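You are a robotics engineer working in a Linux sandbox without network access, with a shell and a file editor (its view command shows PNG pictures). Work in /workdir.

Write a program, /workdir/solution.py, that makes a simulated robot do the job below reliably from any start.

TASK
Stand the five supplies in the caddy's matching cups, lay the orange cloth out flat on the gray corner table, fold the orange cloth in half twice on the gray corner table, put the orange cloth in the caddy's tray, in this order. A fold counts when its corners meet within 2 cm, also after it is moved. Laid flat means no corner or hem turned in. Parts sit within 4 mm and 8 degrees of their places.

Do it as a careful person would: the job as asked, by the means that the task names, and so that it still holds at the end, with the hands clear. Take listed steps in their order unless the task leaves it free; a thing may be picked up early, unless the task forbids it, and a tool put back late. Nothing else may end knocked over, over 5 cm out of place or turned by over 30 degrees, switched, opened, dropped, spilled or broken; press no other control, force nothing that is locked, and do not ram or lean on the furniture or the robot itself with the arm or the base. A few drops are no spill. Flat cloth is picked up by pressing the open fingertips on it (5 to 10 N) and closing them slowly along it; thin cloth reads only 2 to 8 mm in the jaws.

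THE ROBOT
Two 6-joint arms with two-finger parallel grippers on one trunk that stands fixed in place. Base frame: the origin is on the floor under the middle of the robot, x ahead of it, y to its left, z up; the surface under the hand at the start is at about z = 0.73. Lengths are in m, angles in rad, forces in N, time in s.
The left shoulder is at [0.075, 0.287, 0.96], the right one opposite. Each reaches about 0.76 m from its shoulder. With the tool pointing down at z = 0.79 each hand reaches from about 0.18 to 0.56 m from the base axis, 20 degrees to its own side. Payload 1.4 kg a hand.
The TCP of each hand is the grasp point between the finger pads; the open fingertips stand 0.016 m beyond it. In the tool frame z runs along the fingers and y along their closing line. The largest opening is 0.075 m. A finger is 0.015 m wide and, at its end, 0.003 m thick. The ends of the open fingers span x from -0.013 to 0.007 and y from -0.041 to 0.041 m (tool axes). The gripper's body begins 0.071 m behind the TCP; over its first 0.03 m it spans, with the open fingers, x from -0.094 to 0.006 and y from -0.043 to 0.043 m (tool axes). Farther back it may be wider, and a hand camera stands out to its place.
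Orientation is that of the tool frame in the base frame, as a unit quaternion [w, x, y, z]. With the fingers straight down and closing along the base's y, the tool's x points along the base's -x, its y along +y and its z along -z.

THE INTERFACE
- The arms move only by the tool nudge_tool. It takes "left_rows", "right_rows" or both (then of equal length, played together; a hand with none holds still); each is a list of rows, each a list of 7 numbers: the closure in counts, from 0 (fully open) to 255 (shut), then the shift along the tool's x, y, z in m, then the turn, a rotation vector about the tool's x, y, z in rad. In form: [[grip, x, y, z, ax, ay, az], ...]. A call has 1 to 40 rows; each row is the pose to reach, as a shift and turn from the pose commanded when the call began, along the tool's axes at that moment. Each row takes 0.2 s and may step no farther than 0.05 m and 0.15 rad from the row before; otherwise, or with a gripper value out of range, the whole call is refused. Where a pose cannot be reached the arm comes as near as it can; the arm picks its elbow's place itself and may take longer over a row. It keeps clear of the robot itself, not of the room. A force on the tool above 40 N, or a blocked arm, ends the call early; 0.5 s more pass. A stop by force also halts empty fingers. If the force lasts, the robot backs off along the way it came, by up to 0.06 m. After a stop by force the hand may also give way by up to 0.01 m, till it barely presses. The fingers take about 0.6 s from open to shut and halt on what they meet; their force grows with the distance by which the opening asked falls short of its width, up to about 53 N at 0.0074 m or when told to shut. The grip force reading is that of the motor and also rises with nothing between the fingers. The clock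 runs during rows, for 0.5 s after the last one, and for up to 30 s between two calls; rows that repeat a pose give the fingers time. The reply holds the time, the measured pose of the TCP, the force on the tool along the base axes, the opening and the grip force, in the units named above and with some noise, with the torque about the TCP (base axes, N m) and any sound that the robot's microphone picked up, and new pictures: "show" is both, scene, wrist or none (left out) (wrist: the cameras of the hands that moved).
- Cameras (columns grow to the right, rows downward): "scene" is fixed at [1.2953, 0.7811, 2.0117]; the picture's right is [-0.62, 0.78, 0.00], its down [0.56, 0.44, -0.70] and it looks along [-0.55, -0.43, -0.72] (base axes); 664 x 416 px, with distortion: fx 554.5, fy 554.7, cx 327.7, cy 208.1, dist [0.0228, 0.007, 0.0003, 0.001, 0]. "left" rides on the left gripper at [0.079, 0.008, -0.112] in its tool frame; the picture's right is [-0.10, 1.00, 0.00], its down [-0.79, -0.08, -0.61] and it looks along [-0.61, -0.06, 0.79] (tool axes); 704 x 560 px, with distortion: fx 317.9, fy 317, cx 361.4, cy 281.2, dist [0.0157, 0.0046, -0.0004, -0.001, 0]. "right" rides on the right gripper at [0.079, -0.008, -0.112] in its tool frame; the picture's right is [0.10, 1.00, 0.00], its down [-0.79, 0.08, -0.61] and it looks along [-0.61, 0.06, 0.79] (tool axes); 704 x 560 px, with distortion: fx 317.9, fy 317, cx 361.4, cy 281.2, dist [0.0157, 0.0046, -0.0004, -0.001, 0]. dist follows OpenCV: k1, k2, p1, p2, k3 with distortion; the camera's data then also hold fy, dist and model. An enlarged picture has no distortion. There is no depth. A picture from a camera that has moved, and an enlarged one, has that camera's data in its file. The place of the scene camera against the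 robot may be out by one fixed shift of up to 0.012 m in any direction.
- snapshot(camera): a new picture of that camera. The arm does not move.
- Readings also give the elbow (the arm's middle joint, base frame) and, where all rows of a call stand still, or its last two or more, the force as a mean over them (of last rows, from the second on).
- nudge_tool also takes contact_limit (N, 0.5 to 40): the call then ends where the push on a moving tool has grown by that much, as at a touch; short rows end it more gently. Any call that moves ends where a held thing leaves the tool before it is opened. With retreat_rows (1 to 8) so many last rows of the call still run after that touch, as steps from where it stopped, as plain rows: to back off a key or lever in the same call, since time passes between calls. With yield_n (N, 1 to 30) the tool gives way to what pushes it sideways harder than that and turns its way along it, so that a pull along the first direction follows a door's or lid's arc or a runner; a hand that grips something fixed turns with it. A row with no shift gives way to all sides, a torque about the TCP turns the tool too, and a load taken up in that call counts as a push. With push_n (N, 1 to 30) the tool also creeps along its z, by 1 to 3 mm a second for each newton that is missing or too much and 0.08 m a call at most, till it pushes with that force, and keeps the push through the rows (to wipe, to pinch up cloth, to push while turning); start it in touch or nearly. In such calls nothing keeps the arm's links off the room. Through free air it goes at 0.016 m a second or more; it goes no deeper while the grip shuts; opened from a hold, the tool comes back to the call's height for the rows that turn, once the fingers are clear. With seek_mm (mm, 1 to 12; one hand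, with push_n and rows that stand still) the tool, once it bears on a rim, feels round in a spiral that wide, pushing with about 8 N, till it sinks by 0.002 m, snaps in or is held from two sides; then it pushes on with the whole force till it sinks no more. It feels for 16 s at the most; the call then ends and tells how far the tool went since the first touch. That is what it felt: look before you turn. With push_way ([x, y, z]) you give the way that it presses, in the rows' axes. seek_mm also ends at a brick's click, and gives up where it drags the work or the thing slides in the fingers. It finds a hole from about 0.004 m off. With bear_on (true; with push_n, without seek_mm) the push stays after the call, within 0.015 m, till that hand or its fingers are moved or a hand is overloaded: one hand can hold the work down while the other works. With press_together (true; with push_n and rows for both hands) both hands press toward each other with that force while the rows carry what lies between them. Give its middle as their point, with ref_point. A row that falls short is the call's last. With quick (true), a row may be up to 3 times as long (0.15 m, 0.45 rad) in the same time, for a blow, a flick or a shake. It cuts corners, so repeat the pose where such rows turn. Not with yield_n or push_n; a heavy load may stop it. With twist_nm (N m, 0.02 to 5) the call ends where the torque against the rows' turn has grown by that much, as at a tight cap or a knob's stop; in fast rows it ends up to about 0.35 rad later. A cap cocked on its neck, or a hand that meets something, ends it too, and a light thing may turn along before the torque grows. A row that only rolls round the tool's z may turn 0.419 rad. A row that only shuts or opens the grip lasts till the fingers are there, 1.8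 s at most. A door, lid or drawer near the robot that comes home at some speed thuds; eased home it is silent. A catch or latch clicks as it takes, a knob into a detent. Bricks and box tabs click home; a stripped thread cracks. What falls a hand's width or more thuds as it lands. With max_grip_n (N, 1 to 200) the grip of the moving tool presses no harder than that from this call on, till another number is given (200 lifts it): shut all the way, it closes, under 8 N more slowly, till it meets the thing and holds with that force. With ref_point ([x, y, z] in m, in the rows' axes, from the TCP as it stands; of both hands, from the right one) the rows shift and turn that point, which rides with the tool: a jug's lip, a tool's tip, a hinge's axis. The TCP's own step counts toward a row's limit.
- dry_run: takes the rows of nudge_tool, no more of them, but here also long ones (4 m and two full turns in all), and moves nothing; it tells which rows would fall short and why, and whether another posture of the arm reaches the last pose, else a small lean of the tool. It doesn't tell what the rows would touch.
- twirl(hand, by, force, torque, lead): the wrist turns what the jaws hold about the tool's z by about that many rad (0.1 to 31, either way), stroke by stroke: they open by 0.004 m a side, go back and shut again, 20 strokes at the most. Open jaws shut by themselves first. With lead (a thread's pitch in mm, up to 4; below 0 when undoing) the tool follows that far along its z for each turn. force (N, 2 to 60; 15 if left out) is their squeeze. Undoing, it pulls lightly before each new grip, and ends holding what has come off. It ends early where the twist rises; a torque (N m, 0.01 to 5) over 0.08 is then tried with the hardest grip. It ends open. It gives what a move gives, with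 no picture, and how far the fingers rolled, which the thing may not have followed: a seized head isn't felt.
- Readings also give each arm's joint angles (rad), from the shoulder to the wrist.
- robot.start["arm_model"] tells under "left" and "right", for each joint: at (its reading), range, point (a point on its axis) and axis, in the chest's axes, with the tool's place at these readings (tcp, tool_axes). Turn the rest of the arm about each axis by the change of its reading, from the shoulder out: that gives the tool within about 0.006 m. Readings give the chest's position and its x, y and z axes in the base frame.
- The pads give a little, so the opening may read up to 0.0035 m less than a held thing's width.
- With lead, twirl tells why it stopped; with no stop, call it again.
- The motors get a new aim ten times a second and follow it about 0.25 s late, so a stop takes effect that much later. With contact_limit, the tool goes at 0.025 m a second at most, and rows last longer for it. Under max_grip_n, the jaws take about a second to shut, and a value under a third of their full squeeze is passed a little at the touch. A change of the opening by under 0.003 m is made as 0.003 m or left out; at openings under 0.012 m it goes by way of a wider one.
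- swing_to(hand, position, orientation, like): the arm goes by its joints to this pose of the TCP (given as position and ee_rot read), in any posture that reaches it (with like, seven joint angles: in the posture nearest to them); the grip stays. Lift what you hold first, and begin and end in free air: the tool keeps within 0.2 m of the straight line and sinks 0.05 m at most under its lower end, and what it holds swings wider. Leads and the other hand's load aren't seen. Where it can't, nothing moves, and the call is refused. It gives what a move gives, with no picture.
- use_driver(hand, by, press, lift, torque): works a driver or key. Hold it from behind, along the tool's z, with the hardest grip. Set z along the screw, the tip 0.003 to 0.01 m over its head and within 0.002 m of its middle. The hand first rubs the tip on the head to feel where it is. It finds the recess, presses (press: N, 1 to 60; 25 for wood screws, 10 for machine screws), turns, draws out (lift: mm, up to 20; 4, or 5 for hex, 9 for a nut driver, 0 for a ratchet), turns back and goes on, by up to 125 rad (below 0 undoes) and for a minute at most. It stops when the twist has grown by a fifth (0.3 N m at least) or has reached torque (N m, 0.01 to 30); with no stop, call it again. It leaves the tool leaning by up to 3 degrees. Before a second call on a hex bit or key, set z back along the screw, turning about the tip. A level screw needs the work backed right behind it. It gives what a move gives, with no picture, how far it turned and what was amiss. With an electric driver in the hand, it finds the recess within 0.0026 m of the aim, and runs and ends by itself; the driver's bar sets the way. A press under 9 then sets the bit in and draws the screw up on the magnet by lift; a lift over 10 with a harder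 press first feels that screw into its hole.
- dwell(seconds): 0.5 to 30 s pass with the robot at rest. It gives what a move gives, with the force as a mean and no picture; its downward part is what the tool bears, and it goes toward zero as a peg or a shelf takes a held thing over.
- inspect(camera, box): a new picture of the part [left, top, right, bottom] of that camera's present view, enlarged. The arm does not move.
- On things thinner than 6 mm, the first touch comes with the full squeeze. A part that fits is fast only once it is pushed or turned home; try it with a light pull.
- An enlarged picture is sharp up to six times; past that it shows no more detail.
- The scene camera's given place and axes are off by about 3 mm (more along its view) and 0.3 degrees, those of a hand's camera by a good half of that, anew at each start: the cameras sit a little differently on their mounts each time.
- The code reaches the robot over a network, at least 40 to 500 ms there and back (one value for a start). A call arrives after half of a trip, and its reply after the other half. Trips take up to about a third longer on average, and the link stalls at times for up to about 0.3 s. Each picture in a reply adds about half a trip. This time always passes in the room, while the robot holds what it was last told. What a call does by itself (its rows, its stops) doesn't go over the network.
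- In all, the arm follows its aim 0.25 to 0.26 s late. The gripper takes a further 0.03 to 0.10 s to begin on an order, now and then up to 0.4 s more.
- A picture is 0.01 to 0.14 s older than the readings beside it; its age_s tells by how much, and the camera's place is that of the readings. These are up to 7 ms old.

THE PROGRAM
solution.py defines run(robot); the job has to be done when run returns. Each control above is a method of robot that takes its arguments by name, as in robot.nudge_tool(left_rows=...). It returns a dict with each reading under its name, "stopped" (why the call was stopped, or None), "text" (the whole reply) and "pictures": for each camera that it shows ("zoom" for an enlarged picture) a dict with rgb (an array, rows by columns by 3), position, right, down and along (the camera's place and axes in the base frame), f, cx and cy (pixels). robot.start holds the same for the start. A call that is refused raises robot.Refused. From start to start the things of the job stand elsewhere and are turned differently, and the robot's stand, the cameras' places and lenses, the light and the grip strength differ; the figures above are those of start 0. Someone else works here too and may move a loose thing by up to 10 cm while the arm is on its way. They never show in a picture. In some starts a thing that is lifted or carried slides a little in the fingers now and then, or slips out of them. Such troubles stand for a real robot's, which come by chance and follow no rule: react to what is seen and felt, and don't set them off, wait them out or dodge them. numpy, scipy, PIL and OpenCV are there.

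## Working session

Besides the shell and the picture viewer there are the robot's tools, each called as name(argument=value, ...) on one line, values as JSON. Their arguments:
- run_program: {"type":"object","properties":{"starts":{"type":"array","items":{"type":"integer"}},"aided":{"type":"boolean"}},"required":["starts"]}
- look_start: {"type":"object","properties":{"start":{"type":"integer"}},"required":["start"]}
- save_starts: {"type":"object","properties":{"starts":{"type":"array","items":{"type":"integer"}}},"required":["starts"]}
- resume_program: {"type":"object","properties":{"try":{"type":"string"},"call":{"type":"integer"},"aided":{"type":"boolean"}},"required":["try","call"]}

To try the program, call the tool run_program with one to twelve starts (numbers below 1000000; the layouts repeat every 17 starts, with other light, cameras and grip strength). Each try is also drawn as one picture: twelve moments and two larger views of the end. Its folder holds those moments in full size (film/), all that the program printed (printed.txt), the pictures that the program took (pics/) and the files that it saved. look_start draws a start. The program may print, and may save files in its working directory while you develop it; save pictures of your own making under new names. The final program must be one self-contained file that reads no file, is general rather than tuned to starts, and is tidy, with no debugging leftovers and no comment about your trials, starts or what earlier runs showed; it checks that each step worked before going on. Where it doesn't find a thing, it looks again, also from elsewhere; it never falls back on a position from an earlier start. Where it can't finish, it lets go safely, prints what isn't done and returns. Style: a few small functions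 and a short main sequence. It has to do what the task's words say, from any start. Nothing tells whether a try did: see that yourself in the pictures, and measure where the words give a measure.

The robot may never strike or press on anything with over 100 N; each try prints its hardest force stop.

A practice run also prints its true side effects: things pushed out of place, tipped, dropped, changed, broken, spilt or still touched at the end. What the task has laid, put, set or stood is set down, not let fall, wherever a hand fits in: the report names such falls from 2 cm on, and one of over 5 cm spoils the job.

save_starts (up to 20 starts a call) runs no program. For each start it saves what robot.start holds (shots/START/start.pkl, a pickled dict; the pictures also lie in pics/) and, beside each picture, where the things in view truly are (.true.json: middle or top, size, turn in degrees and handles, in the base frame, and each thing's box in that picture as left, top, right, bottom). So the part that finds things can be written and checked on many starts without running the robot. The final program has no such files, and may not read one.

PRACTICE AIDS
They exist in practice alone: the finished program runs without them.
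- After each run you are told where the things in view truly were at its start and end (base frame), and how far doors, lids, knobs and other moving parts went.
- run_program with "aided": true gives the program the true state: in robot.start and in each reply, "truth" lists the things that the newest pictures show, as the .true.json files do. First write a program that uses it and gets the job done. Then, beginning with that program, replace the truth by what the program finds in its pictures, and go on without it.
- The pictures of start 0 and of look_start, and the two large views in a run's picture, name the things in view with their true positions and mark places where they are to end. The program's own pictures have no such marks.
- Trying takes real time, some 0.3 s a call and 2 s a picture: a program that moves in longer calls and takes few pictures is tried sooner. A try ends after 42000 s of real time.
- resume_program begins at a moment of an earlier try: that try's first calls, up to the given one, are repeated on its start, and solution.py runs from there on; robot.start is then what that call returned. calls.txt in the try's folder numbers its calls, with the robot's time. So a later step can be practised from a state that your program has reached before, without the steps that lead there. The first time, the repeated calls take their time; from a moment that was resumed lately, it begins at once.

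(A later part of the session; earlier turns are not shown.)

```bash
cd /workdir && cat src/e_see.py src/f_touch.py
```

```text
# ---------------------------------------------------------------- seeing the cloth

SIDE, CLOTH_CELL = .302, .002


def orange_at(view, points):
    """Whether the view shows cloth at the points; it looks paler the more aslant it is seen."""
    return sample(view.colour('orange'), view.project(points)) > .1 + .45 * unit(view.eye - points)[..., 2]


def depth_in(mask):
    return cv2.distanceTransform(np.uint8(mask), cv2.DIST_L2, 5) * CLOTH_CELL


class Outline:
    """The cloth as the views show it from above. Its corners go round from the near right one to the near left one."""

    def __init__(self, views, z=TABLE + .002):
        grid = plane(z, CLOTH_CELL, (.1, -.5), (.9, .8))
        steepness = np.array([unit(view.eye - grid)[..., 2] ** 3 for view in views])  # seen aslant, wood looks orange too
        seen = np.array([sample(view.free, view.project(grid)) for view in views])
        orange = (steepness * (2 * np.array([orange_at(view, grid) for view in views]) - 1. * seen)).sum(0) > 0
        labels = cv2.connectedComponents(np.uint8(depth_in(orange) > .016))[1]
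        sizes = np.bincount(labels.ravel(), steepness.max(0).ravel(), 2)[1:] * CLOTH_CELL ** 2
        mask = orange & (depth_in(labels != 1 + sizes.argmax()) < .028)
        self.points, self.area, self.found = grid[mask], mask.sum() * CLOTH_CELL ** 2, sizes.max() > .001
        self.whole = self.found and seen.any(0)[depth_in(~mask) < .005].all()
        if self.found:
            middle, _, angle = cv2.minAreaRect(np.float32(self.points[:, :2]))
            self.middle, self.yaw = level(middle, z), np.radians((angle + 45) % 90 - 45)
            self.corners = np.array([self.points[np.argmax(self.points @ way(self.yaw + k * np.pi / 4))] for k in (-3, -1, 1, 3)])
            self.ahead = unit(np.array([-1, 1, 1, -1]) @ self.corners)
            self.size = np.ptp(self.points @ turn(self.yaw * UP), axis=0)[:2]
            depth = depth_in(mask)
            self.inner = grid[depth > min(.042, .7 * depth.max())]

    def folded(self, times):
        """Whether it has the shape of the flat cloth folded in half so many times."""
        size = SIDE / np.array([1 + (times > 0), 1 + (times > 1)])
        return (abs(np.sort(self.size) - size) < .033).all() and self.area > .84 * size.prod()


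def see_cloth(rig, point):
    """Looks down at the cloth with the left hand, from more places if need be, till all its outline has been seen."""
    arm, views = rig.left, []
    arm.opening = 0
    for swing, shift in (-.9, 0), (.3, 0), (-.6, -.15), (0, .1), (-1.2, 0), (0, -.3):
        aim = level(point, TABLE) + [0, shift, 0]
        heading = heading_of(aim - arm.shoulder)
        if visit(rig, arm, (look_at(aim, heading + swing * less, tilt, distance, .42)
                            for distance in (.45, .4) for less in (1, .6) for tilt in (.1, .3, -.1, .5, .7))):
            views.append(rig.look(arm))
            cloth = Outline(views)
            if cloth.whole:
                rig.cloth = cloth
                return cloth
            if cloth.found:
                point = cloth.points.mean(0) - [0, shift, 0]
    raise Failed('the cloth was not found')


def corner_in(view, near, outward):
    """The cloth's corner that points `outward` near the given point, as this view shows it; or None."""
    grid = level(near, 0) + plane(TABLE + .003, .001, (-.05, -.05), (.05, .05))
    points = grid[cv2.morphologyEx(np.uint8(orange_at(view, grid)), cv2.MORPH_OPEN, np.ones((3, 3))) > 0]
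    if len(points) < 100:
        return None
    corner = points[np.argsort(points @ outward)[-4:]].mean(0)
    clear = sample(view.free, view.project(corner + .002 * unit(outward))[None])[0] and abs(corner - near)[:2].max() < .047
    return corner if clear else None


def hem_ends(view, ends, out):
    """The ends of the hem that faces `out`, found near the given ones; or None."""
    along = unit(ends[1] - ends[0])
    ends = [corner_in(view, end, out + sign * along) for end, sign in zip(ends, (-1, 1))]
    return None if any(end is None for end in ends) else np.array(ends)


def hem_middle(view, ends, out):
    """The middle of that hem, which may be bowed."""
    ends = hem_ends(view, ends, out)
    if ends is None:
        raise Failed('the cloth has moved')
    along = unit(ends[1] - ends[0])
    out, offsets = unit(out - (out @ along) * along), np.r_[-.045:-.024:.005, .025:.046:.005]
    lines = ends.mean(0) + offsets[:, None, None] * along + np.arange(-.03, .03, .001)[:, None] * out
    return ends.mean(0) + (.001 * np.median(orange_at(view, lines).sum(1)) - .03) * out


def gap_before(view, tip, ahead, side):
    """How far a folded edge lies ahead of a fingertip on the table, seen on this side of it."""
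    lines = tip + side * np.arange(.005, .03, .005)[:, None, None] * np.cross(ahead, UP) + np.arange(0, .06, .001)[:, None] * ahead
    cloth = np.median(sample(view.colour('any'), view.project(lines)), 0) > .4
    if cloth[0] or not cloth.any():
        raise Failed('the cloth has moved')
    return .001 * cloth.argmax()


# ---------------------------------------------------------------- sliding, pinching and clamping the cloth

HELD, PRESSING = .001, .03  # the least opening with cloth in the jaws, and the opening for pressing on it


def fingertip(pose):
    return pose[0] + pose[1] @ [np.clip(-.05 * pose[1][2, 0] - .004, -.013, .005), 0, FINGERTIP]


def tip_at(point, axes, height=0.):
    """The pose that has the fingertips so far above this point of the table."""
    return level(point, TABLE + height) - fingertip((0, axes)), axes


def workable(room, arm, pose, margin):
    """Whether the arm reaches the pose, clear of the things on the table and of the robot's own platform."""
    x, _, z = (pose[0] + np.array([CAMERA, [0, 0, -.15]]) @ pose[1].T).T
    return ((x > .202) | (z > .9)).all() and room.gap(pose, TABLE - .007) > .01 and arm.reaches(pose, margin)


def stance(room, arm, point, heading, tilt, height=0., twists=(.45,)):
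    """The workable pose with the fingertips over the point, with as little more twist and tilt as may be."""
    options = sorted(itertools.product(np.arange(-8, 9) * .15, np.arange(0, .86 + 1.5 * height - tilt, .07)),
                     key=lambda option: abs(option[0]) + .8 * option[1])
    for twist in twists:
        for swing, more in options:
            pose = tip_at(point, hand_axes(heading + swing, tilt + more), height)
            if abs(swing) < twist + .01 and workable(room, arm, pose, .1):
                return pose
    raise Failed('the cloth is out of reach')


def press_on(rig, arm, pose, force):
    """Presses the open fingertips on the cloth at this pose. Returns the options that keep up the push in a move."""
    arm.opening = PRESSING
    rig.move({arm: arm.route(raised(pose, .025), TABLE + .13)}, step=.04)
    rig.settle({arm: raised(pose, .01)}, .004, 2)
    rig.move({arm: [pose]}, step=.004)
    pressing = dict(push_n=force, push_way=(-UP @ arm.pose[1]).tolist())
    rig.play({arm: [arm.reading] * 4}, **pressing)
    return pressing


def slide_path(rig, cloth, middle, yaw):
    """The left hand's poses that drag the cloth to this place, from a spot where friction also turns it aright."""
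    arm, room, shift, spin = rig.left, Room(rig, PRESSING), level(middle - cloth.middle, 0), yaw - cloth.yaw
    pull, offsets = turn(-spin / 2 * UP) @ unit(shift), cloth.inner - cloth.middle
    aside = np.clip(norm(cloth.points - cloth.middle).mean() ** 2 * spin / norm(shift), -.1, .1)
    for less, lead in (1, .07), (1, 0), (.6, 0), (.3, -.05), (0, .1):
        offset = offsets[np.argmin(abs(offsets @ np.cross(pull, UP) - less * aside) + .3 * abs(offsets @ pull - lead))]
        heading, path = heading_of(cloth.middle + offset + shift / 2 - arm.shoulder) - spin / 2, []
        with contextlib.suppress(Failed):
            for share in np.linspace(0, 1 + .008 / norm(shift), 5):
                chord = share * np.sinc(share * spin / 2 / np.pi) / np.sinc(spin / 2 / np.pi) * turn((share - 1) * spin / 2 * UP) @ shift
                path.append(stance(room, arm, cloth.middle + chord + turn(share * spin * UP) @ offset, heading + share * spin, 0))
            return path
    raise Failed('the cloth is out of reach')


def slide(rig, middle, yaw):
    """Drags the cloth to this place under the left hand's fingertips, and looks where it has come to lie."""
    arm, path = rig.left, slide_path(rig, rig.cloth, middle, yaw)
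    pressing = press_on(rig, arm, path[0], 5)
    rig.move({arm: [raised(pose, fingertip(arm.pose)[2] - TABLE) for pose in path[1:]]}, step=.012, **pressing)
    rig.move({arm: [raised(arm.pose, .03), arm.leaned(raised(arm.pose, .1))]}, step=.02)
    see_cloth(rig, middle)


def swivel(rig, pivot, yaw):
    """Turns the cloth about a point so far from its middle by pulling at the other side, which keeps the layers together."""
    cloth = rig.cloth
    slide(rig, cloth.middle + pivot - turn((yaw - cloth.yaw) * UP) @ pivot, yaw)


def bring(rig, middle, yaw, within):
    """Slides the cloth till it lies within so much of this place, along x and y."""
    for _ in range(3):
        off, askew = abs(rig.cloth.middle - middle)[:2], abs(rig.cloth.yaw - yaw)
        if (off > within).any() or askew > .22 and norm(off) > .01:
            slide(rig, middle, yaw)


def pinch(rig, arm, spot, axes, opening, force):
    """Presses the open fingertips on the spot and closes them slowly along the cloth."""
    arm.opening = opening
    rig.move({arm: [tip_at(spot, axes, height) for height in (.035, .018)]}, step=.02)
    rig.settle({arm: tip_at(spot, axes, .014)}, .0025)
    rig.settle({arm: tip_at(spot, axes, .008)}, .002, 2)
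    rig.move({arm: [tip_at(spot, axes)]}, step=.004)
    for _ in range(3):
        rig.press([arm], force)
        if not rig.set_fingers([arm], 0, max_grip_n=25)['stopped']:
            rig.press([arm], -force)
            break
        arm.opening = max(arm.width - .004, 0)
    squeeze(rig, arm)


def squeeze(rig, arm):
    rig.set_fingers([arm], 0, 2, max_grip_n=200)
    if arm.width < HELD:
        raise Failed('the fingers missed the cloth')


class Jaw:
    """A hand used like tongs, with the finger on this side of the tool's y axis (1 or -1) underneath the cloth."""
    SLOPE = .45

    def __init__(self, rig, arm, side, firmness=.3):
        self.rig, self.arm, self.side = rig, arm, side
        self.options = sorted(itertools.product(np.arange(-13, 14) * .07, (0, .15, .3, -.2), (0, -.1, .1, -.2, .2, -.3, .3)),
                              key=lambda o: abs(o[0]) + firmness * (abs(o[1]) + abs(o[2])))

    def finger(self, opening):
        return np.array([.005, self.side * (max(opening, .003) / 2 + .003), FINGERTIP])

    @property
    def tip(self):
        return self.arm.pose[0] + self.arm.pose[1] @ self.finger(self.arm.width)

    def at(self, point, height, axes):
        """The pose with the lower fingertip so far above the point."""
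        return level(point, TABLE + height) - axes @ self.finger(self.arm.opening), axes

    def axes(self, heading, slope, swing=0., roll=0.):
        """The jaws' plane falls by `slope` toward `heading`; the fingers are swung within it and rolled about themselves."""
        plane_axes = turn(heading * UP) @ turn([0, slope, 0]) @ turn(self.side * swing * UP)
        return plane_axes @ [[0, 0, 1], [-self.side, 0, 0], [0, -self.side, 0]] @ turn(roll * UP)

    def pose(self, point, height, heading, slope, swing=0., roll=0.):
        """The workable pose there that is nearest to the one asked for."""
        room = Room(self.rig, self.arm.opening + .005)
        for steeper, less, aside in self.options:
            pose = self.at(point, height, self.axes(heading + aside, slope + steeper, swing * (1 - less), roll))
            if min(slope, .5) <= slope + steeper <= max(slope, 1.65) and workable(room, self.arm, pose, .05):
                return pose
        raise Failed('the cloth is out of reach')

    def move(self, poses, step):
        self.rig.move({self.arm: poses}, step=step)

    def track(self, opening, rows, rise=0.):
        """The readings that keep the lower fingertip in place, or let it rise, while the fingers go to the opening."""
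        tip, axes = self.tip, self.arm.pose[1]
        steps = np.linspace((self.arm.width, 0), (opening, rise), rows + 1)[1:]
        return self.arm.readings_for([(tip + up * UP - axes @ self.finger(width), axes) for width, up in steps])

    def open(self, opening, rows, rise=0.):
        self.rig.play({self.arm: self.track(opening, rows, rise)}, opening)

    def shut(self, rise):
        self.rig.play({self.arm: self.track(.016, 5, rise)}, .016)
        self.rig.set_fingers([self.arm], 0, max_grip_n=25)
        squeeze(self.rig, self.arm)


def scoop(jaw, nose, heading, depth, spot):
    """Clamps a folded edge: the lower fingertip waits on the table before the edge's `nose`, and the left hand,
    pressing on `spot`, slides the cloth `depth` far up the finger, which points toward `heading`."""
    rig, right, left, ahead = jaw.rig, jaw.arm, jaw.rig.left, way(heading)
    right.opening = .05
    waiting = jaw.pose(nose - .015 * ahead, 0, min(heading, 1.4) if jaw.side > 0 else heading, jaw.SLOPE)
    pushing = stance(Room(rig, .05), left, spot, heading + np.pi, .5, .002, (.3, .75))
    jaw.move(right.route(raised(waiting, .05), TABLE + .17), .045)
    rig.settle({right: raised(waiting, .014)}, .003, 3)
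    jaw.move([waiting], .004)
    rig.press([right], 2)
    pressing = press_on(rig, left, pushing, 4)
    goal = fingertip(left.pose) @ ahead - gap_before(rig.look(right), jaw.tip, ahead, jaw.side) - depth
    for _ in range(3):
        short = fingertip(left.pose) @ ahead - goal
        if short > .003:
            rig.move({left: [(left.pose[0] - (short + .005) * ahead, left.pose[1])]}, step=.005, **pressing)
    rig.press([right], -2)
    jaw.shut(.006)
    rig.move({left: [raised(left.pose, .02), (left.pose[0] + .03 * ahead + .05 * UP, left.pose[1])]}, step=.02)


def set_free(rig):
    """Lowers whatever the hands hold till it rests, lets go and takes them away."""
    holding_arms = [arm for arm in rig.arms if arm.opening == 0 and arm.width > HELD]
    if holding_arms:
        rig.move({arm: [arm.leaned(tip_at(fingertip(arm.pose), arm.pose[1], .02))] for arm in holding_arms}, step=.01, contact_limit=12)
    for arm in holding_arms:
        rig.set_fingers([arm], min(arm.width + .025, FULL_OPENING), 3)
    rig.move({arm: [arm.leaned((arm.pose[0] - .04 * arm.pose[1][:, 2], arm.pose[1]))] for arm in rig.arms}, step=.01)
    park(rig, *rig.arms)
```

```bash
cd /workdir && cat src/g_fold.py src/h_main.py
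```

```text
# ---------------------------------------------------------------- folding the cloth and putting it away

AHEAD, ASIDE = way(0), way(np.pi / 2)
TRAY = np.array([0, -.035, 0])


def folding_place(rig):
    """Where the flat cloth lies for the first fold: well on the table and just clear of the caddy."""
    origin, axes = rig.caddy
    caddy_left = (origin + box((-PLATE[0], PLATE[0]), (-PLATE[1], PLATE[1]), [0]) @ axes.T)[:, 1].max()
    return np.array([.4, max(caddy_left + .195, .22), TABLE])


def move_together(jaws, stops, step):
    jaws[0].rig.move({jaw.arm: list(poses) for jaw, poses in zip(jaws, zip(*stops))}, step=step)


class FirstFold:
    """Both hands pinch up the ends of the middle line, let the halves hang, and trail them down toward the robot."""
    TILT, HANG = .3, .178
    TRAIL = (.166, .158), (.108, .125), (.063, .075), (.018, .028), (0, .01)  # the fingertips' distance from the end, and height

    def __init__(self, rig):
        self.rig, self.jaws = rig, [Jaw(rig, arm, 1, 3) for arm in (rig.right, rig.left)]
        self.end = folding_place(rig) + [-.015, .005, 0]

    def __call__(self):
        bring(self.rig, folding_place(self.rig), -.15, .03)
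        park(self.rig, self.rig.left)
        self.take()
        self.lay()
        self.let_go()

    def take(self):
        """One hand pinches after the other, so that the second finds the pleat that the first has raised."""
        rig, cloth, room = self.rig, self.rig.cloth, Room(self.rig, .05)
        hems, aside, grips, hovers = cloth.corners[[[0, 1], [3, 2]]], np.cross(UP, cloth.ahead), [], []
        for jaw, hem, out in zip(self.jaws, hems, (-aside, aside)):
            over = lambda point, height: stance(room, jaw.arm, point, heading_of(aside), self.TILT, height, (0, .15, .45, 1.2))
            spot, jaw.arm.opening = hem.mean(0) - .018 * out, .04
            grips.append(over(spot, 0)[1])
            hovers.append([over(spot - .08 * grips[-1][:, 2], height) for height in (.19, .07)])
        move_together(self.jaws, zip(*hovers), .04)
        hems[1] += np.outer([.012, -.012], cloth.ahead)  # the first pinch draws these corners in
        self.pleat(rig.right, hems[0], -aside, grips[0], .04, 8)
        self.pleat(rig.left, hems[1], aside, grips[1], .046, 6)
        self.swings = [np.arcsin(-axes[2, 0]) for axes in grips]

    def pleat(self, arm, hem, out, axes, opening, force):
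        """Pinches just inside the middle of the hem; a pleat that comes out lopsided is spread and pinched anew."""
        rig, along, lead = self.rig, unit(hem[1] - hem[0]), .0005
        for _ in range(3):
            middle = hem_middle(rig.look(arm), hem, out)
            pinch(rig, arm, middle + lead * along - .018 * out, axes, opening, force)
            ends = hem_ends(rig.look(arm), middle + np.outer([-.135, .135], along), out)
            lopsided = 0 if ends is None else np.diff(norm((ends - fingertip(arm.pose))[:, :2]))[0]
            if abs(lopsided) < .011:
                return
            rig.press([arm], force)
            rig.set_fingers([arm], opening, 8)
            rig.press([arm], -force)
            rig.move({arm: [raised(arm.pose, .02), arm.leaned(tip_at(middle - .04 * axes[:, 2], axes, .07))]}, step=.02)
            lead += .003 * np.sign(lopsided)
        raise Failed('the cloth was not pinched at its middle')

    def lay(self):
        right, left = (fingertip(jaw.arm.pose) for jaw in self.jaws)
        middle, yaw, half = (right + left) / 2, heading_of(left - right) - np.pi / 2, norm((left - right)[:2]) / 2 - .0005
        start = self.end + self.HANG * AHEAD

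        def poses(point, height, heading, slope):
            return [jaw.pose(point + sign * half * way(heading + np.pi / 2), height, heading, slope, swing)
                    for jaw, sign, swing in zip(self.jaws, (-1, 1), self.swings)]

        lifting = [poses(middle, .09, yaw, 1.48)]
        lifting += [poses(middle + t * (start - middle), self.HANG, (1 - t) * yaw, 1.31 - .35 * t) for t in (0, .33, .67, 1, 1)]
        laying = [poses(self.end + left * AHEAD, height, 0, min(.7 + 2 * left, .96)) for left, height in self.TRAIL]
        move_together(self.jaws, lifting, .025)
        move_together(self.jaws, laying, .015)
        self.rig.settle({jaw.arm: pose for jaw, pose in zip(self.jaws, poses(self.end, .004, 0, .7))}, .004, 1)

    def let_go(self):
        rig, tips = self.rig, [jaw.tip for jaw in self.jaws]
        rig.play({jaw.arm: jaw.track(.024, 3) for jaw in self.jaws}, .024)
        rig.move({jaw.arm: [jaw.arm.leaned(jaw.at(tip - .025 * AHEAD, tip[2] - TABLE + .0075, jaw.arm.pose[1]))]
                  for jaw, tip in zip(self.jaws, tips)}, step=.005)
        rig.move({arm: [arm.leaned((arm.pose[0] + up * UP, turn(pitch * ASIDE) @ arm.pose[1])) for up, pitch in ((.02, 0), (.11, .3))]
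                  for arm in rig.arms}, step=.03)
        park(rig, *rig.arms)


class SecondFold:
    """The strip is laid lengthwise with its folded edge on the right. The right hand lifts its near end by that edge,
    the left one slips a finger under the end and clamps it by the hems, and both turn it over onto the far end."""
    PLACE, INSET, DEPTH, OVERHANG = np.array([.535, .29, TABLE]), .03, .033, .022
    SWING, PITCH, LANE, LEAD, BITE, LOW, TAUT = .38, 1.69, .3, .018, .008, .025, .006
    LANDING = np.array([.002, .01, 0])  # how much farther than it lies in the jaws the corner falls from the fingertip

    def __init__(self, rig):
        self.rig, self.jaws = rig, [Jaw(rig, rig.right, 1), Jaw(rig, rig.left, -1)]
        self.right, self.left = self.jaws

    def __call__(self):
        self.line_up()
        strip = self.rig.cloth
        self.yaw = heading_of(strip.ahead)
        nose = strip.corners[0] + self.INSET * strip.ahead
        scoop(self.right, nose, self.yaw + np.pi / 2, self.BITE, nose + .008 * strip.ahead + .11 * np.cross(UP, strip.ahead))
        self.clamp()
        self.turn_over()
        self.let_go()

    def line_up(self):
        """Turns the strip by pulling its left end toward the robot, then shifts it."""
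        strip = self.rig.cloth
        if strip.size[0] < strip.size[1]:
            swivel(self.rig, -.079 * way(strip.yaw + np.pi / 2), 1.5)
        bring(self.rig, self.PLACE, 0, (.02, .025))
        if not self.rig.cloth.folded(1) or self.rig.cloth.size[0] < self.rig.cloth.size[1]:
            raise Failed('the strip did not turn')
        park(self.rig, self.rig.left)

    def clamp(self):
        rig, right, left, ahead, aside = self.rig, self.right, self.left, way(self.yaw), way(self.yaw + np.pi / 2)
        lifted = right.pose(right.tip - .006 * aside, .05, 1.4, .6, roll=.15)
        right.move([lifted], .01)
        rig.settle({rig.right: lifted}, .003, 2)
        rig.left.opening, held = .065, right.tip
        left.move([left.pose(held - .06 * ahead + .1 * aside, .1, self.yaw, 1.22, .7),
                   left.pose(held - .065 * ahead + .06 * aside, .04, self.yaw, .84, .7)], .04)
        corner = corner_in(rig.look(rig.left), held - .045 * ahead + .11 * aside, aside - ahead)
        if corner is None:
            raise Failed('the near corner was not seen')
        self.yaw = heading_of(corner - held) - np.pi / 2 - np.arcsin(self.INSET / norm((corner - held)[:2]))
        ahead, aside = way(self.yaw), way(self.yaw + np.pi / 2)
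        gate = held - self.INSET * ahead + .029 * aside
        under = lambda point, swing, height=.009: left.pose(point, height, self.yaw, .7, swing)
        left.move([under(gate - .015 * ahead, .79, .022)], .015)
        rig.settle({rig.left: under(gate - .015 * ahead, .79)})
        left.move([under(gate + (self.DEPTH - .004) * ahead, .79)], .006)
        for overhang, swing in (.055, .5), (self.OVERHANG, self.SWING):
            seen = corner_in(rig.look(rig.left), corner, aside - ahead)
            corner = corner if seen is None else seen
            pose = under(corner + self.DEPTH * ahead - overhang * aside, swing)
            left.move([pose], .008)
        rig.settle({rig.left: pose}, .004, 1)
        self.flap = np.array([(left.tip - corner) @ ahead, (corner - left.tip) @ aside, 0])
        left.shut(.012)
        self.span = (right.tip - left.tip) @ turn(self.yaw * UP)

    def poses(self, point, height, pitch, roll, slope, yaw=0., floor=.022):
        """Both hands' poses with the left fingertip over the point and the end of the strip rolled over so far."""
        offset = self.span[0] * (np.cos(roll) * way(yaw) - np.sin(roll) * UP) + self.LEAD * roll / np.pi * way(yaw)
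        offset -= np.sqrt((norm(self.span) + self.TAUT) ** 2 - offset @ offset) * way(yaw + np.pi / 2)
        return (self.right.pose(point + offset, max(height + offset[2], floor), 1.4, slope, roll=roll),
                self.left.pose(point, height, yaw, pitch, self.SWING))

    def aim(self):
        """Where the left fingertip belongs, by the far corner as it now lies."""
        seen = corner_in(self.rig.look(self.rig.left), self.far, AHEAD + ASIDE)
        self.far = self.far if seen is None else seen
        return self.far - self.flap - self.LANDING

    def turn_over(self):
        """Draws the strip toward the robot, which straightens it and brings its far end in reach, then folds it over."""
        lane = lambda x: np.array([x, self.LANE, TABLE])
        drawn = self.poses(lane(.237), .092, 1.43, 1.05, .44)
        move_together(self.jaws, [self.poses(self.left.tip - .02 * AHEAD, .06, .96, .44, .58, self.yaw),
                                  self.poses(lane(.3), .08, 1.22, .79, .49), drawn, drawn,
                                  self.poses(lane(.298), .103, 1.57, 1.66, .44)], .02)
        self.far = lane(.467) + self.flap[1] * ASIDE
        end = self.aim()
        move_together(self.jaws, [self.poses(end - .07 * AHEAD, .085, self.PITCH, 2.36, .56),
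                                  self.poses(end - .03 * AHEAD, .05, self.PITCH, 2.88, .73)], .015)
        down = self.poses(self.aim(), self.LOW, self.PITCH, np.pi, .84, floor=.035)
        move_together(self.jaws, [down], .01)
        self.rig.settle({jaw.arm: pose for jaw, pose in zip(self.jaws, down)}, .004, 2)

    def let_go(self):
        """The right hand slips out first; the left one then sets its corner on the far one and lets it fall forward."""
        rig, right, left = self.rig, self.rig.right, self.rig.left
        Jaw(rig, right, -1).open(.022, 3)
        rig.move({right: [(right.pose[0] - .04 * right.pose[1][:, 2], right.pose[1])]}, step=.007)
        rig.move({right: [right.leaned(raised(right.pose, .1))]}, step=.04)
        for _ in range(3):
            off = level(self.aim() - self.left.tip, 0)
            if norm(off) < .003:
                break
            self.left.move([(left.pose[0] + off, left.pose[1])], .01)
        self.left.open(.06, 6, .008)
        self.left.move([raised(left.pose, .03), left.leaned(raised(left.pose, .1))], .02)
        park(rig, *rig.arms)


class Stowing:
    """The right hand clamps the packet by its right edge and trails it low over the tray's left wall."""
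    PLACE, YAW, DEPTH, HEIGHT = np.array([.37, .285, TABLE]), -.42, .004, .05

    def __init__(self, rig):
        self.rig, self.jaw = rig, Jaw(rig, rig.right, -1)

    def __call__(self):
        bring(self.rig, self.PLACE, self.YAW, .03)
        park(self.rig, self.rig.left)
        packet = self.rig.cloth
        heading, aside = heading_of(packet.ahead) + np.pi / 2, np.cross(UP, packet.ahead)
        across = packet.points[abs((packet.points - packet.middle) @ packet.ahead) < .02] @ aside
        half = packet.middle @ aside - across.min()
        scoop(self.jaw, packet.middle - .009 * packet.ahead - half * aside, heading, self.DEPTH, packet.middle + .035 * aside)
        park(self.rig, self.rig.left)
        self.carry(heading, half)
        self.let_go()

    def carry(self, heading, half):
        jaw, (origin, axes), start = self.jaw, self.rig.caddy, self.jaw.tip
        self.back = -axes[:, 0]
        end, final = origin + axes @ (TRAY + [half - self.DEPTH - .002, -.014, 0]), heading_of(self.back)
        at = lambda back, height, slope: jaw.pose(end + back * self.back, height, final, slope)
        halfway = jaw.pose((start + end + .19 * self.back) / 2, self.HEIGHT, (heading + final) / 2, .75)
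        paths = ([jaw.pose(start, self.HEIGHT, heading, .65)], [halfway, at(.19, self.HEIGHT, .85)], [at(.09, self.HEIGHT, .9)],
                 [at(.03, .035, 1), at(0, .014, 1.05)])
        for path, step in zip(paths, (.012, .02, .015, .012)):
            jaw.move(path, step)
            self.rig.settle({jaw.arm: path[-1]}, .005, 1)

    def let_go(self):
        jaw, tip, axes = self.jaw, self.jaw.tip, self.jaw.arm.pose[1]
        out = lambda back, up: jaw.at(tip - back * self.back, tip[2] - TABLE + up, axes)
        jaw.open(.04, 4)
        jaw.move([out(.025, .006), out(.045, .018)], .006)
        jaw.move([out(.05, .04), jaw.arm.leaned(out(.05, .15))], .02)


def lay_flat(rig):
    """Draws the cloth wholly onto the table."""
    see_cloth(rig, (.5, .33))
    slide(rig, folding_place(rig), -.15)
    if not rig.cloth.folded(0):
        raise Failed('the cloth does not lie flat')


def fold(rig, how, times):
    """Makes one fold, and tries again as long as the cloth has kept its shape."""
    for _ in range(3):
        try:
            how(rig)()
        except Failed:
            set_free(rig)
        if see_cloth(rig, rig.cloth.middle).folded(times):
            return
        if not rig.cloth.folded(times - 1):
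            break
    raise Failed('the fold did not come out right')


def fold_once(rig):
    fold(rig, FirstFold, 1)


def fold_again(rig):
    fold(rig, SecondFold, 2)


def put_in_tray(rig):
    swivel(rig, -.068 * way(rig.cloth.yaw + .2), Stowing.YAW + np.pi / 2)
    for _ in range(3):
        view_caddy(rig)
        try:
            Stowing(rig)()
        except Failed:
            set_free(rig)
        packet, (origin, axes) = Outline(view_caddy(rig), TABLE + FLOOR + .01), rig.caddy
        off = abs((packet.middle - origin) @ axes - TRAY)[:2].max() if packet.found else np.inf
        if off < .04:
            return
        park(rig, rig.right)
        if off < .2 or not see_cloth(rig, rig.cloth.middle).folded(2):
            break
    raise Failed('the cloth does not lie in the tray')


# ---------------------------------------------------------------- the job

def find_caddy(rig):
    rig.set_fingers(rig.arms, 0)
    park(rig, *rig.arms)
    for arm in rig.arms:
        calibrate(rig, arm)
        park(rig, arm)


def run(robot):
    rig = Rig(robot)
    steps = [find_caddy, stand_supplies, lay_flat, fold_once, fold_again, put_in_tray]
    try:
        while steps:
            steps[0](rig)
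            steps.pop(0)
        park(rig, *rig.arms)
    except (Failed, robot.Refused) as trouble:
        print('Stopped:', trouble)
        with contextlib.suppress(robot.Refused):
            set_free(rig)
    undone = [f'stand the {s.name} in its cup' for s in rig.supplies if not s.done] + [step.__name__.replace('_', ' ') for step in steps]
    print('Not done: ' + ', '.join(undone) if undone else 'Done.')
```

```bash
cd /workdir && cat src/b_find.py src/c_plan.py
```

```text
# ---------------------------------------------------------------- finding the supplies

BEVEL = .001


class Supply:
    """A round body with a cap. Its place is six numbers: its middle, then its axis toward the cap."""

    def __init__(self, name, colour, length, radius, seam, cap_radius, grip):
        self.name, self.colour, self.radius, self.half = name, colour, radius, length / 2
        self.seam, self.grip = seam - self.half, grip - self.half
        self.sections = ([(-self.half, self.half, radius)] if cap_radius == radius else
                         [(-self.half, self.seam, radius), (self.seam, self.half, cap_radius)])
        self.place, self.done, self.doubts = None, False, 0

    def resting(self, point, heading=None, z=TABLE + .003):
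        """Its place when it stands at the point, or lies there with its cap toward `heading`."""
        return np.r_[level(point, z + self.half), UP] if heading is None else np.r_[level(point, z + self.radius), way(heading)]

    def in_cup(self, caddy):
        return self.resting(caddy[0] + caddy[1] @ [CUPS[self.colour][0], CUP_ROW, 0], z=TABLE + FLOOR)

    def surface(self, place):
        """Points that cover its sides."""
        out = np.array([way(angle) for angle in np.arange(16) * np.pi / 8])
        points = [h * UP + radius * out for low, high, radius in self.sections for h in np.linspace(low, high, 2 + int((high - low) / .006))]
        return place[:3] + np.concatenate(points) @ body_axes(place).T

    def outline(self, places, eye):
        """For each place, the silhouette of each section as a loop of points."""
        middle, axis = places[:, None, :3], unit(places[:, None, 3:])
        along = ((eye - middle) * axis).sum(2, keepdims=True)
        near = eye - middle - along * axis
        arc, side, loops = np.linspace(-.9, .9, 9)[:, None], np.linspace(.07, .93, 7)[:, None], []
        for low, high, radius in self.sections:
            edge = np.arccos(np.minimum(radius / norm(near), 1))[..., None]
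            end = lambda faces_eye: np.where(faces_eye, np.pi - (np.pi - edge) * arc, edge * arc)
            angle = np.concatenate([end(along < low), edge + 0 * side, end(along > high)[:, ::-1], 0 * side - edge], 1)
            low, high = (at + sign * BEVEL * np.minimum(1, abs(along - at) / norm(near)[..., None]) for at, sign in ((low, 1), (high, -1)))
            height = low + (high - low) * np.r_[0 * arc, side, 0 * arc + 1, side[::-1]]
            loops.append(middle + height * axis + radius * (np.cos(angle) * unit(near) + np.sin(angle) * np.cross(axis, unit(near))))
        return np.stack(loops, 1)

    def match(self, view, places, blur, inside=True):
        """How well the view's edges, and the colour inside them, bear out each place: up to 1, and 0 where nothing can be seen."""
        layers = view.layers(self.colour, blur)
        loops = view.project(self.outline(places, view.eye))
        out = unit(np.roll(loops, -1, 2) - np.roll(loops, 1, 2))[..., ::-1] * [-1, 1] * blur
        core = (loops + loops.mean(2, keepdims=True)) / 2
        inner, outer, core, free = (cv2.remap(image, np.float32(at).reshape(len(places), -1, 2), None, cv2.INTER_LINEAR) for image, at in
                                    ((layers, loops - out), (layers, loops + out), (layers, core), (view.free, loops)))
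        step = norm(inner[..., :3] - outer[..., :3])
        value = .45 * step / (step + 25) + .5 * (inner[..., 3] - outer[..., 3]) + inside * (.3 * core[..., 3] - .25)
        return 2 * (value * free).mean(1) / (free.mean(1) + .1)

    def fit(self, views, place, cov, blurs, inside=True):
        """The place near the given one that fits the views best, and its match in each."""
        prior = np.linalg.inv(cov)

        def score(places, step):
            off = places - place
            return sum(self.match(view, places, blurs[step], inside) for view in views) - .004 * (off @ prior * off).sum(1)

        found = cross_entropy(score, place, cov, [.0002] * 3 + [.003] * 3, len(blurs), 400)
        root, loops = np.linalg.cholesky(prior).T, lambda view, x: view.project(self.outline(x[None], view.eye))[0]
        for reach in 4, 3, 2:
            edges = [trace(view, at.reshape(-1, 2), unit(np.roll(at, -1, 1) - np.roll(at, 1, 1)).reshape(-1, 2), reach)
                     for view in views for at in [loops(view, found)]]

            def misses(x):
                off = [((loops(view, x).reshape(-1, 2) - at) * normals).sum(1)[ok] for view, (at, normals, ok) in zip(views, edges)]
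                return np.r_[np.concatenate([np.sign(d) * np.sqrt(np.log1p((4 * d / reach) ** 2)) for d in off]), root @ (x - place)]

            found = least_squares(misses, found, x_scale=np.sqrt(np.diag(cov)), max_nfev=8).x
        found[3:] = unit(found[3:])
        return found, np.array([self.match(view, found[None], 1.5, inside)[0] for view in views])

    def seam_depth(self, view, place):
        """How dark a line shows where the cap's seam would be."""
        near = unit(np.cross(place[3:], np.cross(view.eye - place[:3], place[3:])))
        ring = self.radius * turn(np.linspace(-.7, .7, 9)[:, None] * place[3:]) @ near
        pixels = view.project(place[:3] + ring + (self.seam + np.arange(-.006, .006, .0005))[:, None, None] * place[3:])
        bright = (sample(np.float32(view.rgb.max(2)), pixels) * sample(view.free, pixels)).mean(1)
        return (np.minimum(bright[:-10], bright[10:]) - bright[5:-5]).max()

    def find(self, views, caddy):
        """Searches the views for it, standing or lying, and notes its place if it is there."""
        cell = .005
        grid = plane(TABLE + .018, cell)
        votes, count = 0, .7
        for view in views:
            pixels = view.project(grid)
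            votes, count = votes + sample(view.colour(self.colour), pixels), count + sample(view.free, pixels)
        searched = (norm((grid - self.in_cup(caddy)[:3])[..., :2]) > self.radius + .015) & (norm(grid - views[0].arm.shoulder) < .66)
        votes = np.float32(votes / count * searched)
        peaks = cv2.GaussianBlur(votes, (0, 0), .7 * self.radius / cell) - cv2.GaussianBlur(votes, (0, 0), 3 * self.radius / cell)
        results = []
        for _ in range(6 if self.colour == 'white' else 2):
            peak = grid.reshape(-1, 3)[peaks.argmax()]
            peaks[norm(grid - peak) < .04] = 0
            around = peak + plane(0, .006, (-.024, -.024), (.025, .025)).reshape(-1, 3)
            for headings in [None], np.arange(0, np.pi, .26):
                places = np.array([self.resting(point, heading) for point in around for heading in headings])
                scores = sum(self.match(view, places, 3) for view in views)
                results.append((scores.max(), places[scores.argmax()]))
        cov = np.diag([.005, .005, .004, .1, .1, .1]) ** 2
        fits = [self.fit(views, place, cov, (3, 3, 2, 2, 1.5, 1.5)) for _, place in sorted(results, key=lambda r: -r[0])[:2]]
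        place, scores = max(fits, key=lambda fit: fit[1].sum())
        if (scores > .55).sum() >= 2:
            self.place = self.checked(views, place)[0]

    def checked(self, views, place):
        """Its place near the given one, with the cap's end told anew if it lies, and its match."""
        lean = .012 if place[5] > .995 else .05
        cov = np.diag([.006, .006, .003, lean, lean, lean]) ** 2
        axes = [UP] if place[5] > .995 else [place[3:]] if place[5] > .6 else [place[3:], -place[3:]]
        fits = [self.fit(views, np.r_[place[:3], axis], cov, (4, 3, 3, 2, 2, 1.5)) for axis in axes]
        return max(fits, key=lambda fit: fit[1].sum() if len(self.sections) > 1 else sum(self.seam_depth(v, fit[0]) for v in views))


def body_axes(place):
    return frame_of(place[3:], way(heading_of(place[3:]) + np.pi / 2))


def new_supplies():
    return [Supply('oil bottle', 'blue', .070, .0105, .0515, .0065, .044),
            Supply('grease jar', 'yellow', .045, .021, .030, .021, .040),
            Supply('needle tube', 'red', .075, .008, .056, .008, .062),
            Supply('alcohol bottle', 'white', .095, .018, .077, .0113, .067),
            Supply('glue stick', 'purple', .085, .0125, .0665, .0125, .072)]


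def soft_heap(views, caddy):
    """Points that fill what every view shows as teal cloth."""
    grid = np.concatenate([plane(z, .012).reshape(-1, 3) for z in np.arange(TABLE + .01, TABLE + .13, .015)])
    teal = sum(sample(cv2.morphologyEx(v.colour('teal'), cv2.MORPH_CLOSE, np.ones((15, 15))), v.project(grid)) for v in views)
    seen = sum(sample(v.free, v.project(grid)) for v in views)
    return grid[(seen > 1) & (teal > .8 * seen) & (norm((grid - caddy[0])[:, :2]) > .19)]


def survey(rig, first=None):
    """Looks at one part of the table after another till every supply that is not in its cup has been seen."""
    arm, views = rig.right, []
    arm.opening = 0
    spots = [first] * (first is not None) + [(.44, -.5), (.29, -.53), rig.caddy[0], (.56, -.28), (.42, .08), (.3, -.7)]
    for spot in spots:
        point = level(spot, TABLE + .03)
        for swing in -.9, .9:
            heading = heading_of(point - arm.shoulder)
            if visit(rig, arm, (look_at(point, heading + swing * less, tilt, distance)
                                for less in (1, .6) for distance in (.4, .34) for tilt in (.2, .05, .35, .5, -.15))):
                views.append(rig.look(arm))
        for supply in rig.supplies:
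            if not supply.done and len(views) > 1:
                supply.find(views[-6:], rig.caddy)
        if all(s.done or s.place is not None for s in rig.supplies):
            break
    if not len(rig.soft):
        rig.soft = soft_heap(views, rig.caddy)


# ---------------------------------------------------------------- planning the grips

def in_hand(pose, place):
    return np.r_[(place[:3] - pose[0]) @ pose[1], place[3:] @ pose[1]]


def in_room(pose, held):
    return np.r_[pose[0] + pose[1] @ held[:3], pose[1] @ held[3:]]


def holding(place, held, spin):
    """The hand's pose when a supply that sits at `held` in the tool frame is at `place`, spun so far about its axis."""
    axes = body_axes(place) @ turn(spin * UP) @ frame_of(held[3:], [0, 1, 0]).T
    return place[:3] - axes @ held[:3], axes


def holdings(place, held):
    """The ways to hold it there: all round if it stands, else from above."""
    if place[5] > .9:
        return [holding(place, held, spin) for spin in np.arange(24) * np.pi / 12]
    return [min((holding(place, held, spin) for spin in (0, np.pi)), key=lambda pose: pose[1][2, 2])]


class Room:
    """What stands on the table, for a hand with the given opening to keep clear of."""

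    def __init__(self, rig, opening, besides=None):
        (origin, axes), (x, y) = rig.caddy, PLATE
        corners = np.array([(-x, -y), (x, -y), (x, TRAY_END), (-x, TRAY_END), (-x, -y), (-x, CUP_ROW), (x, CUP_ROW)])
        walls = np.concatenate([np.linspace(corners[k], corners[k + 1], 30) for k in (0, 1, 2, 3, 5)])
        self.supplies = [s.surface(s.in_cup(rig.caddy) if s.done else s.place) for s in rig.supplies
                         if s is not besides and (s.done or s.place is not None)]
        self.points = np.concatenate([rig.soft, origin + np.c_[walls, np.full(len(walls), RIM - .004)] @ axes.T, *self.supplies])
        self.give = .02 * (np.arange(len(self.points)) < len(rig.soft))
        parts = hand_parts(opening)
        self.faces = [np.unique(ConvexHull(part).equations.round(5), axis=0) for part in parts]
        self.corners = np.concatenate(parts[2:])

    def gap(self, pose, floor=TABLE + .008):
        """The least gap between the hand and anything on the table, or the given floor."""
        p, axes = pose
        near = norm(self.points - p) < .25
        local = np.c_[(self.points[near] - p) @ axes, np.ones(near.sum())].T
        gaps = [((faces @ local).max(0) + self.give[near]).min(initial=1) for faces in self.faces]
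        return min(*gaps, p[2] + (self.corners @ axes[2]).min() - floor)


class Planner:
    """Chooses how the right hand takes one supply and where it sets it down, clear of everything else."""

    def __init__(self, rig, supply):
        self.rig, self.supply, self.opening = rig, supply, 2 * supply.radius + .016
        self.room, (origin, axes) = Room(rig, self.opening, supply), rig.caddy
        spots = origin + np.array([(0, -.035, 0), (-.04, -.045, 0), (.04, -.045, 0), (0, 0, 0), (0, -.07, 0)]) @ axes.T
        self.spots = [spot for spot in spots if all(norm((other - spot)[:, :2]).min() > .06 for other in self.room.supplies)]

    def cost(self, pose):
        """Grows as the hand comes near things, leans, rolls or has far to go, and as the arm stretches."""
        (p, axes), arm = pose, self.rig.right
        wrist = p - .2 * axes[:, 2] - arm.shoulder
        if norm(wrist[:2]) > max(.44, norm((p - arm.shoulder)[:2]) + .02):  # it would swing out over unseen ground
            return np.inf
        near, stretch = max(0, .012 - self.room.gap(pose)) / .004, np.clip((norm(wrist) - .465) / .01, 0, 7)
        roll = 1 - axes[:2, 0] @ unit((arm.shoulder - p)[:2])
        return near ** 2 + stretch + 6 * (1 + axes[2, 2]) + .3 * roll + 3 * apart((p, arm.pose[1]), pose)

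    def cheapest(self, options, limit):
        """Of options that are tuples of poses, the cheapest one under the limit that the arm can reach."""
        arm = self.rig.right
        for cost, poses in sorted(((sum(map(self.cost, poses)), poses) for poses in options), key=lambda o: o[0]):
            if cost >= limit:
                break
            if all(arm.reaches(raised(pose, up)) for pose in poses for up in (.035, 0)):
                if all(self.rig.allows({arm: arm.route(pose, TRANSIT)}) for pose in poses):
                    return cost, poses[0]
        return np.inf, None

    def grips(self, place, angle, along):
        """Poses that grip the supply `along` its axis from its middle, with the fingers at this angle to it."""
        axis = np.array([-np.sin(angle), 0, -np.cos(angle)])
        return [raised(pose, .005 * (place[5] <= .9)) for pose in holdings(place, np.r_[-along * axis, axis])]

    def releases(self, goal, held):
        supply, floor = self.supply, TABLE + FLOOR
        if goal == 'cup':
            return [(pose,) for pose in holdings(supply.in_cup(self.rig.caddy), held)]
        if goal == 'stand':
            return [(pose,) for spot in self.spots for pose in holdings(supply.resting(spot, z=floor), held)]
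        places = [supply.resting(spot, heading, floor) for spot in self.spots for heading in np.arange(12) * np.pi / 6]
        return [(*holdings(place, held), *self.grips(place, -.8, supply.grip)) for place in places]

    def plan(self):
        """Cost, grip and goal: straight to the cup, else stood in the tray, else laid there the right way round."""
        supply, best = self.supply, (np.inf, None, None)
        if supply.place[5] > .9:
            upright = [(angle, supply.grip) for angle in (0, .15, .3, .45, -.2, .6, .75)]
            stages = ('cup', upright, 0), ('stand', upright, 10)
        else:
            across = [(side * np.pi / 2 + tilt, along) for tilt in (0, .25, -.25, .5) for side in (1, -1) for along in (0, .015, -.015)]
            stages = ('stand', [(angle, supply.grip) for angle in (-.8, -.72, -.88)], 0), ('lay', across, 8)
        for goal, choices, detour in stages:
            for angle, along in choices:
                limit = min(best[0], 60) - detour
                taking, grip = self.cheapest(zip(self.grips(supply.place, angle, along)), limit)
                if grip:
                    leaving, release = self.cheapest(self.releases(goal, in_hand(grip, supply.place)), limit - taking)
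                    if release:
                        best = taking + leaving + detour, grip, goal
        return best
```

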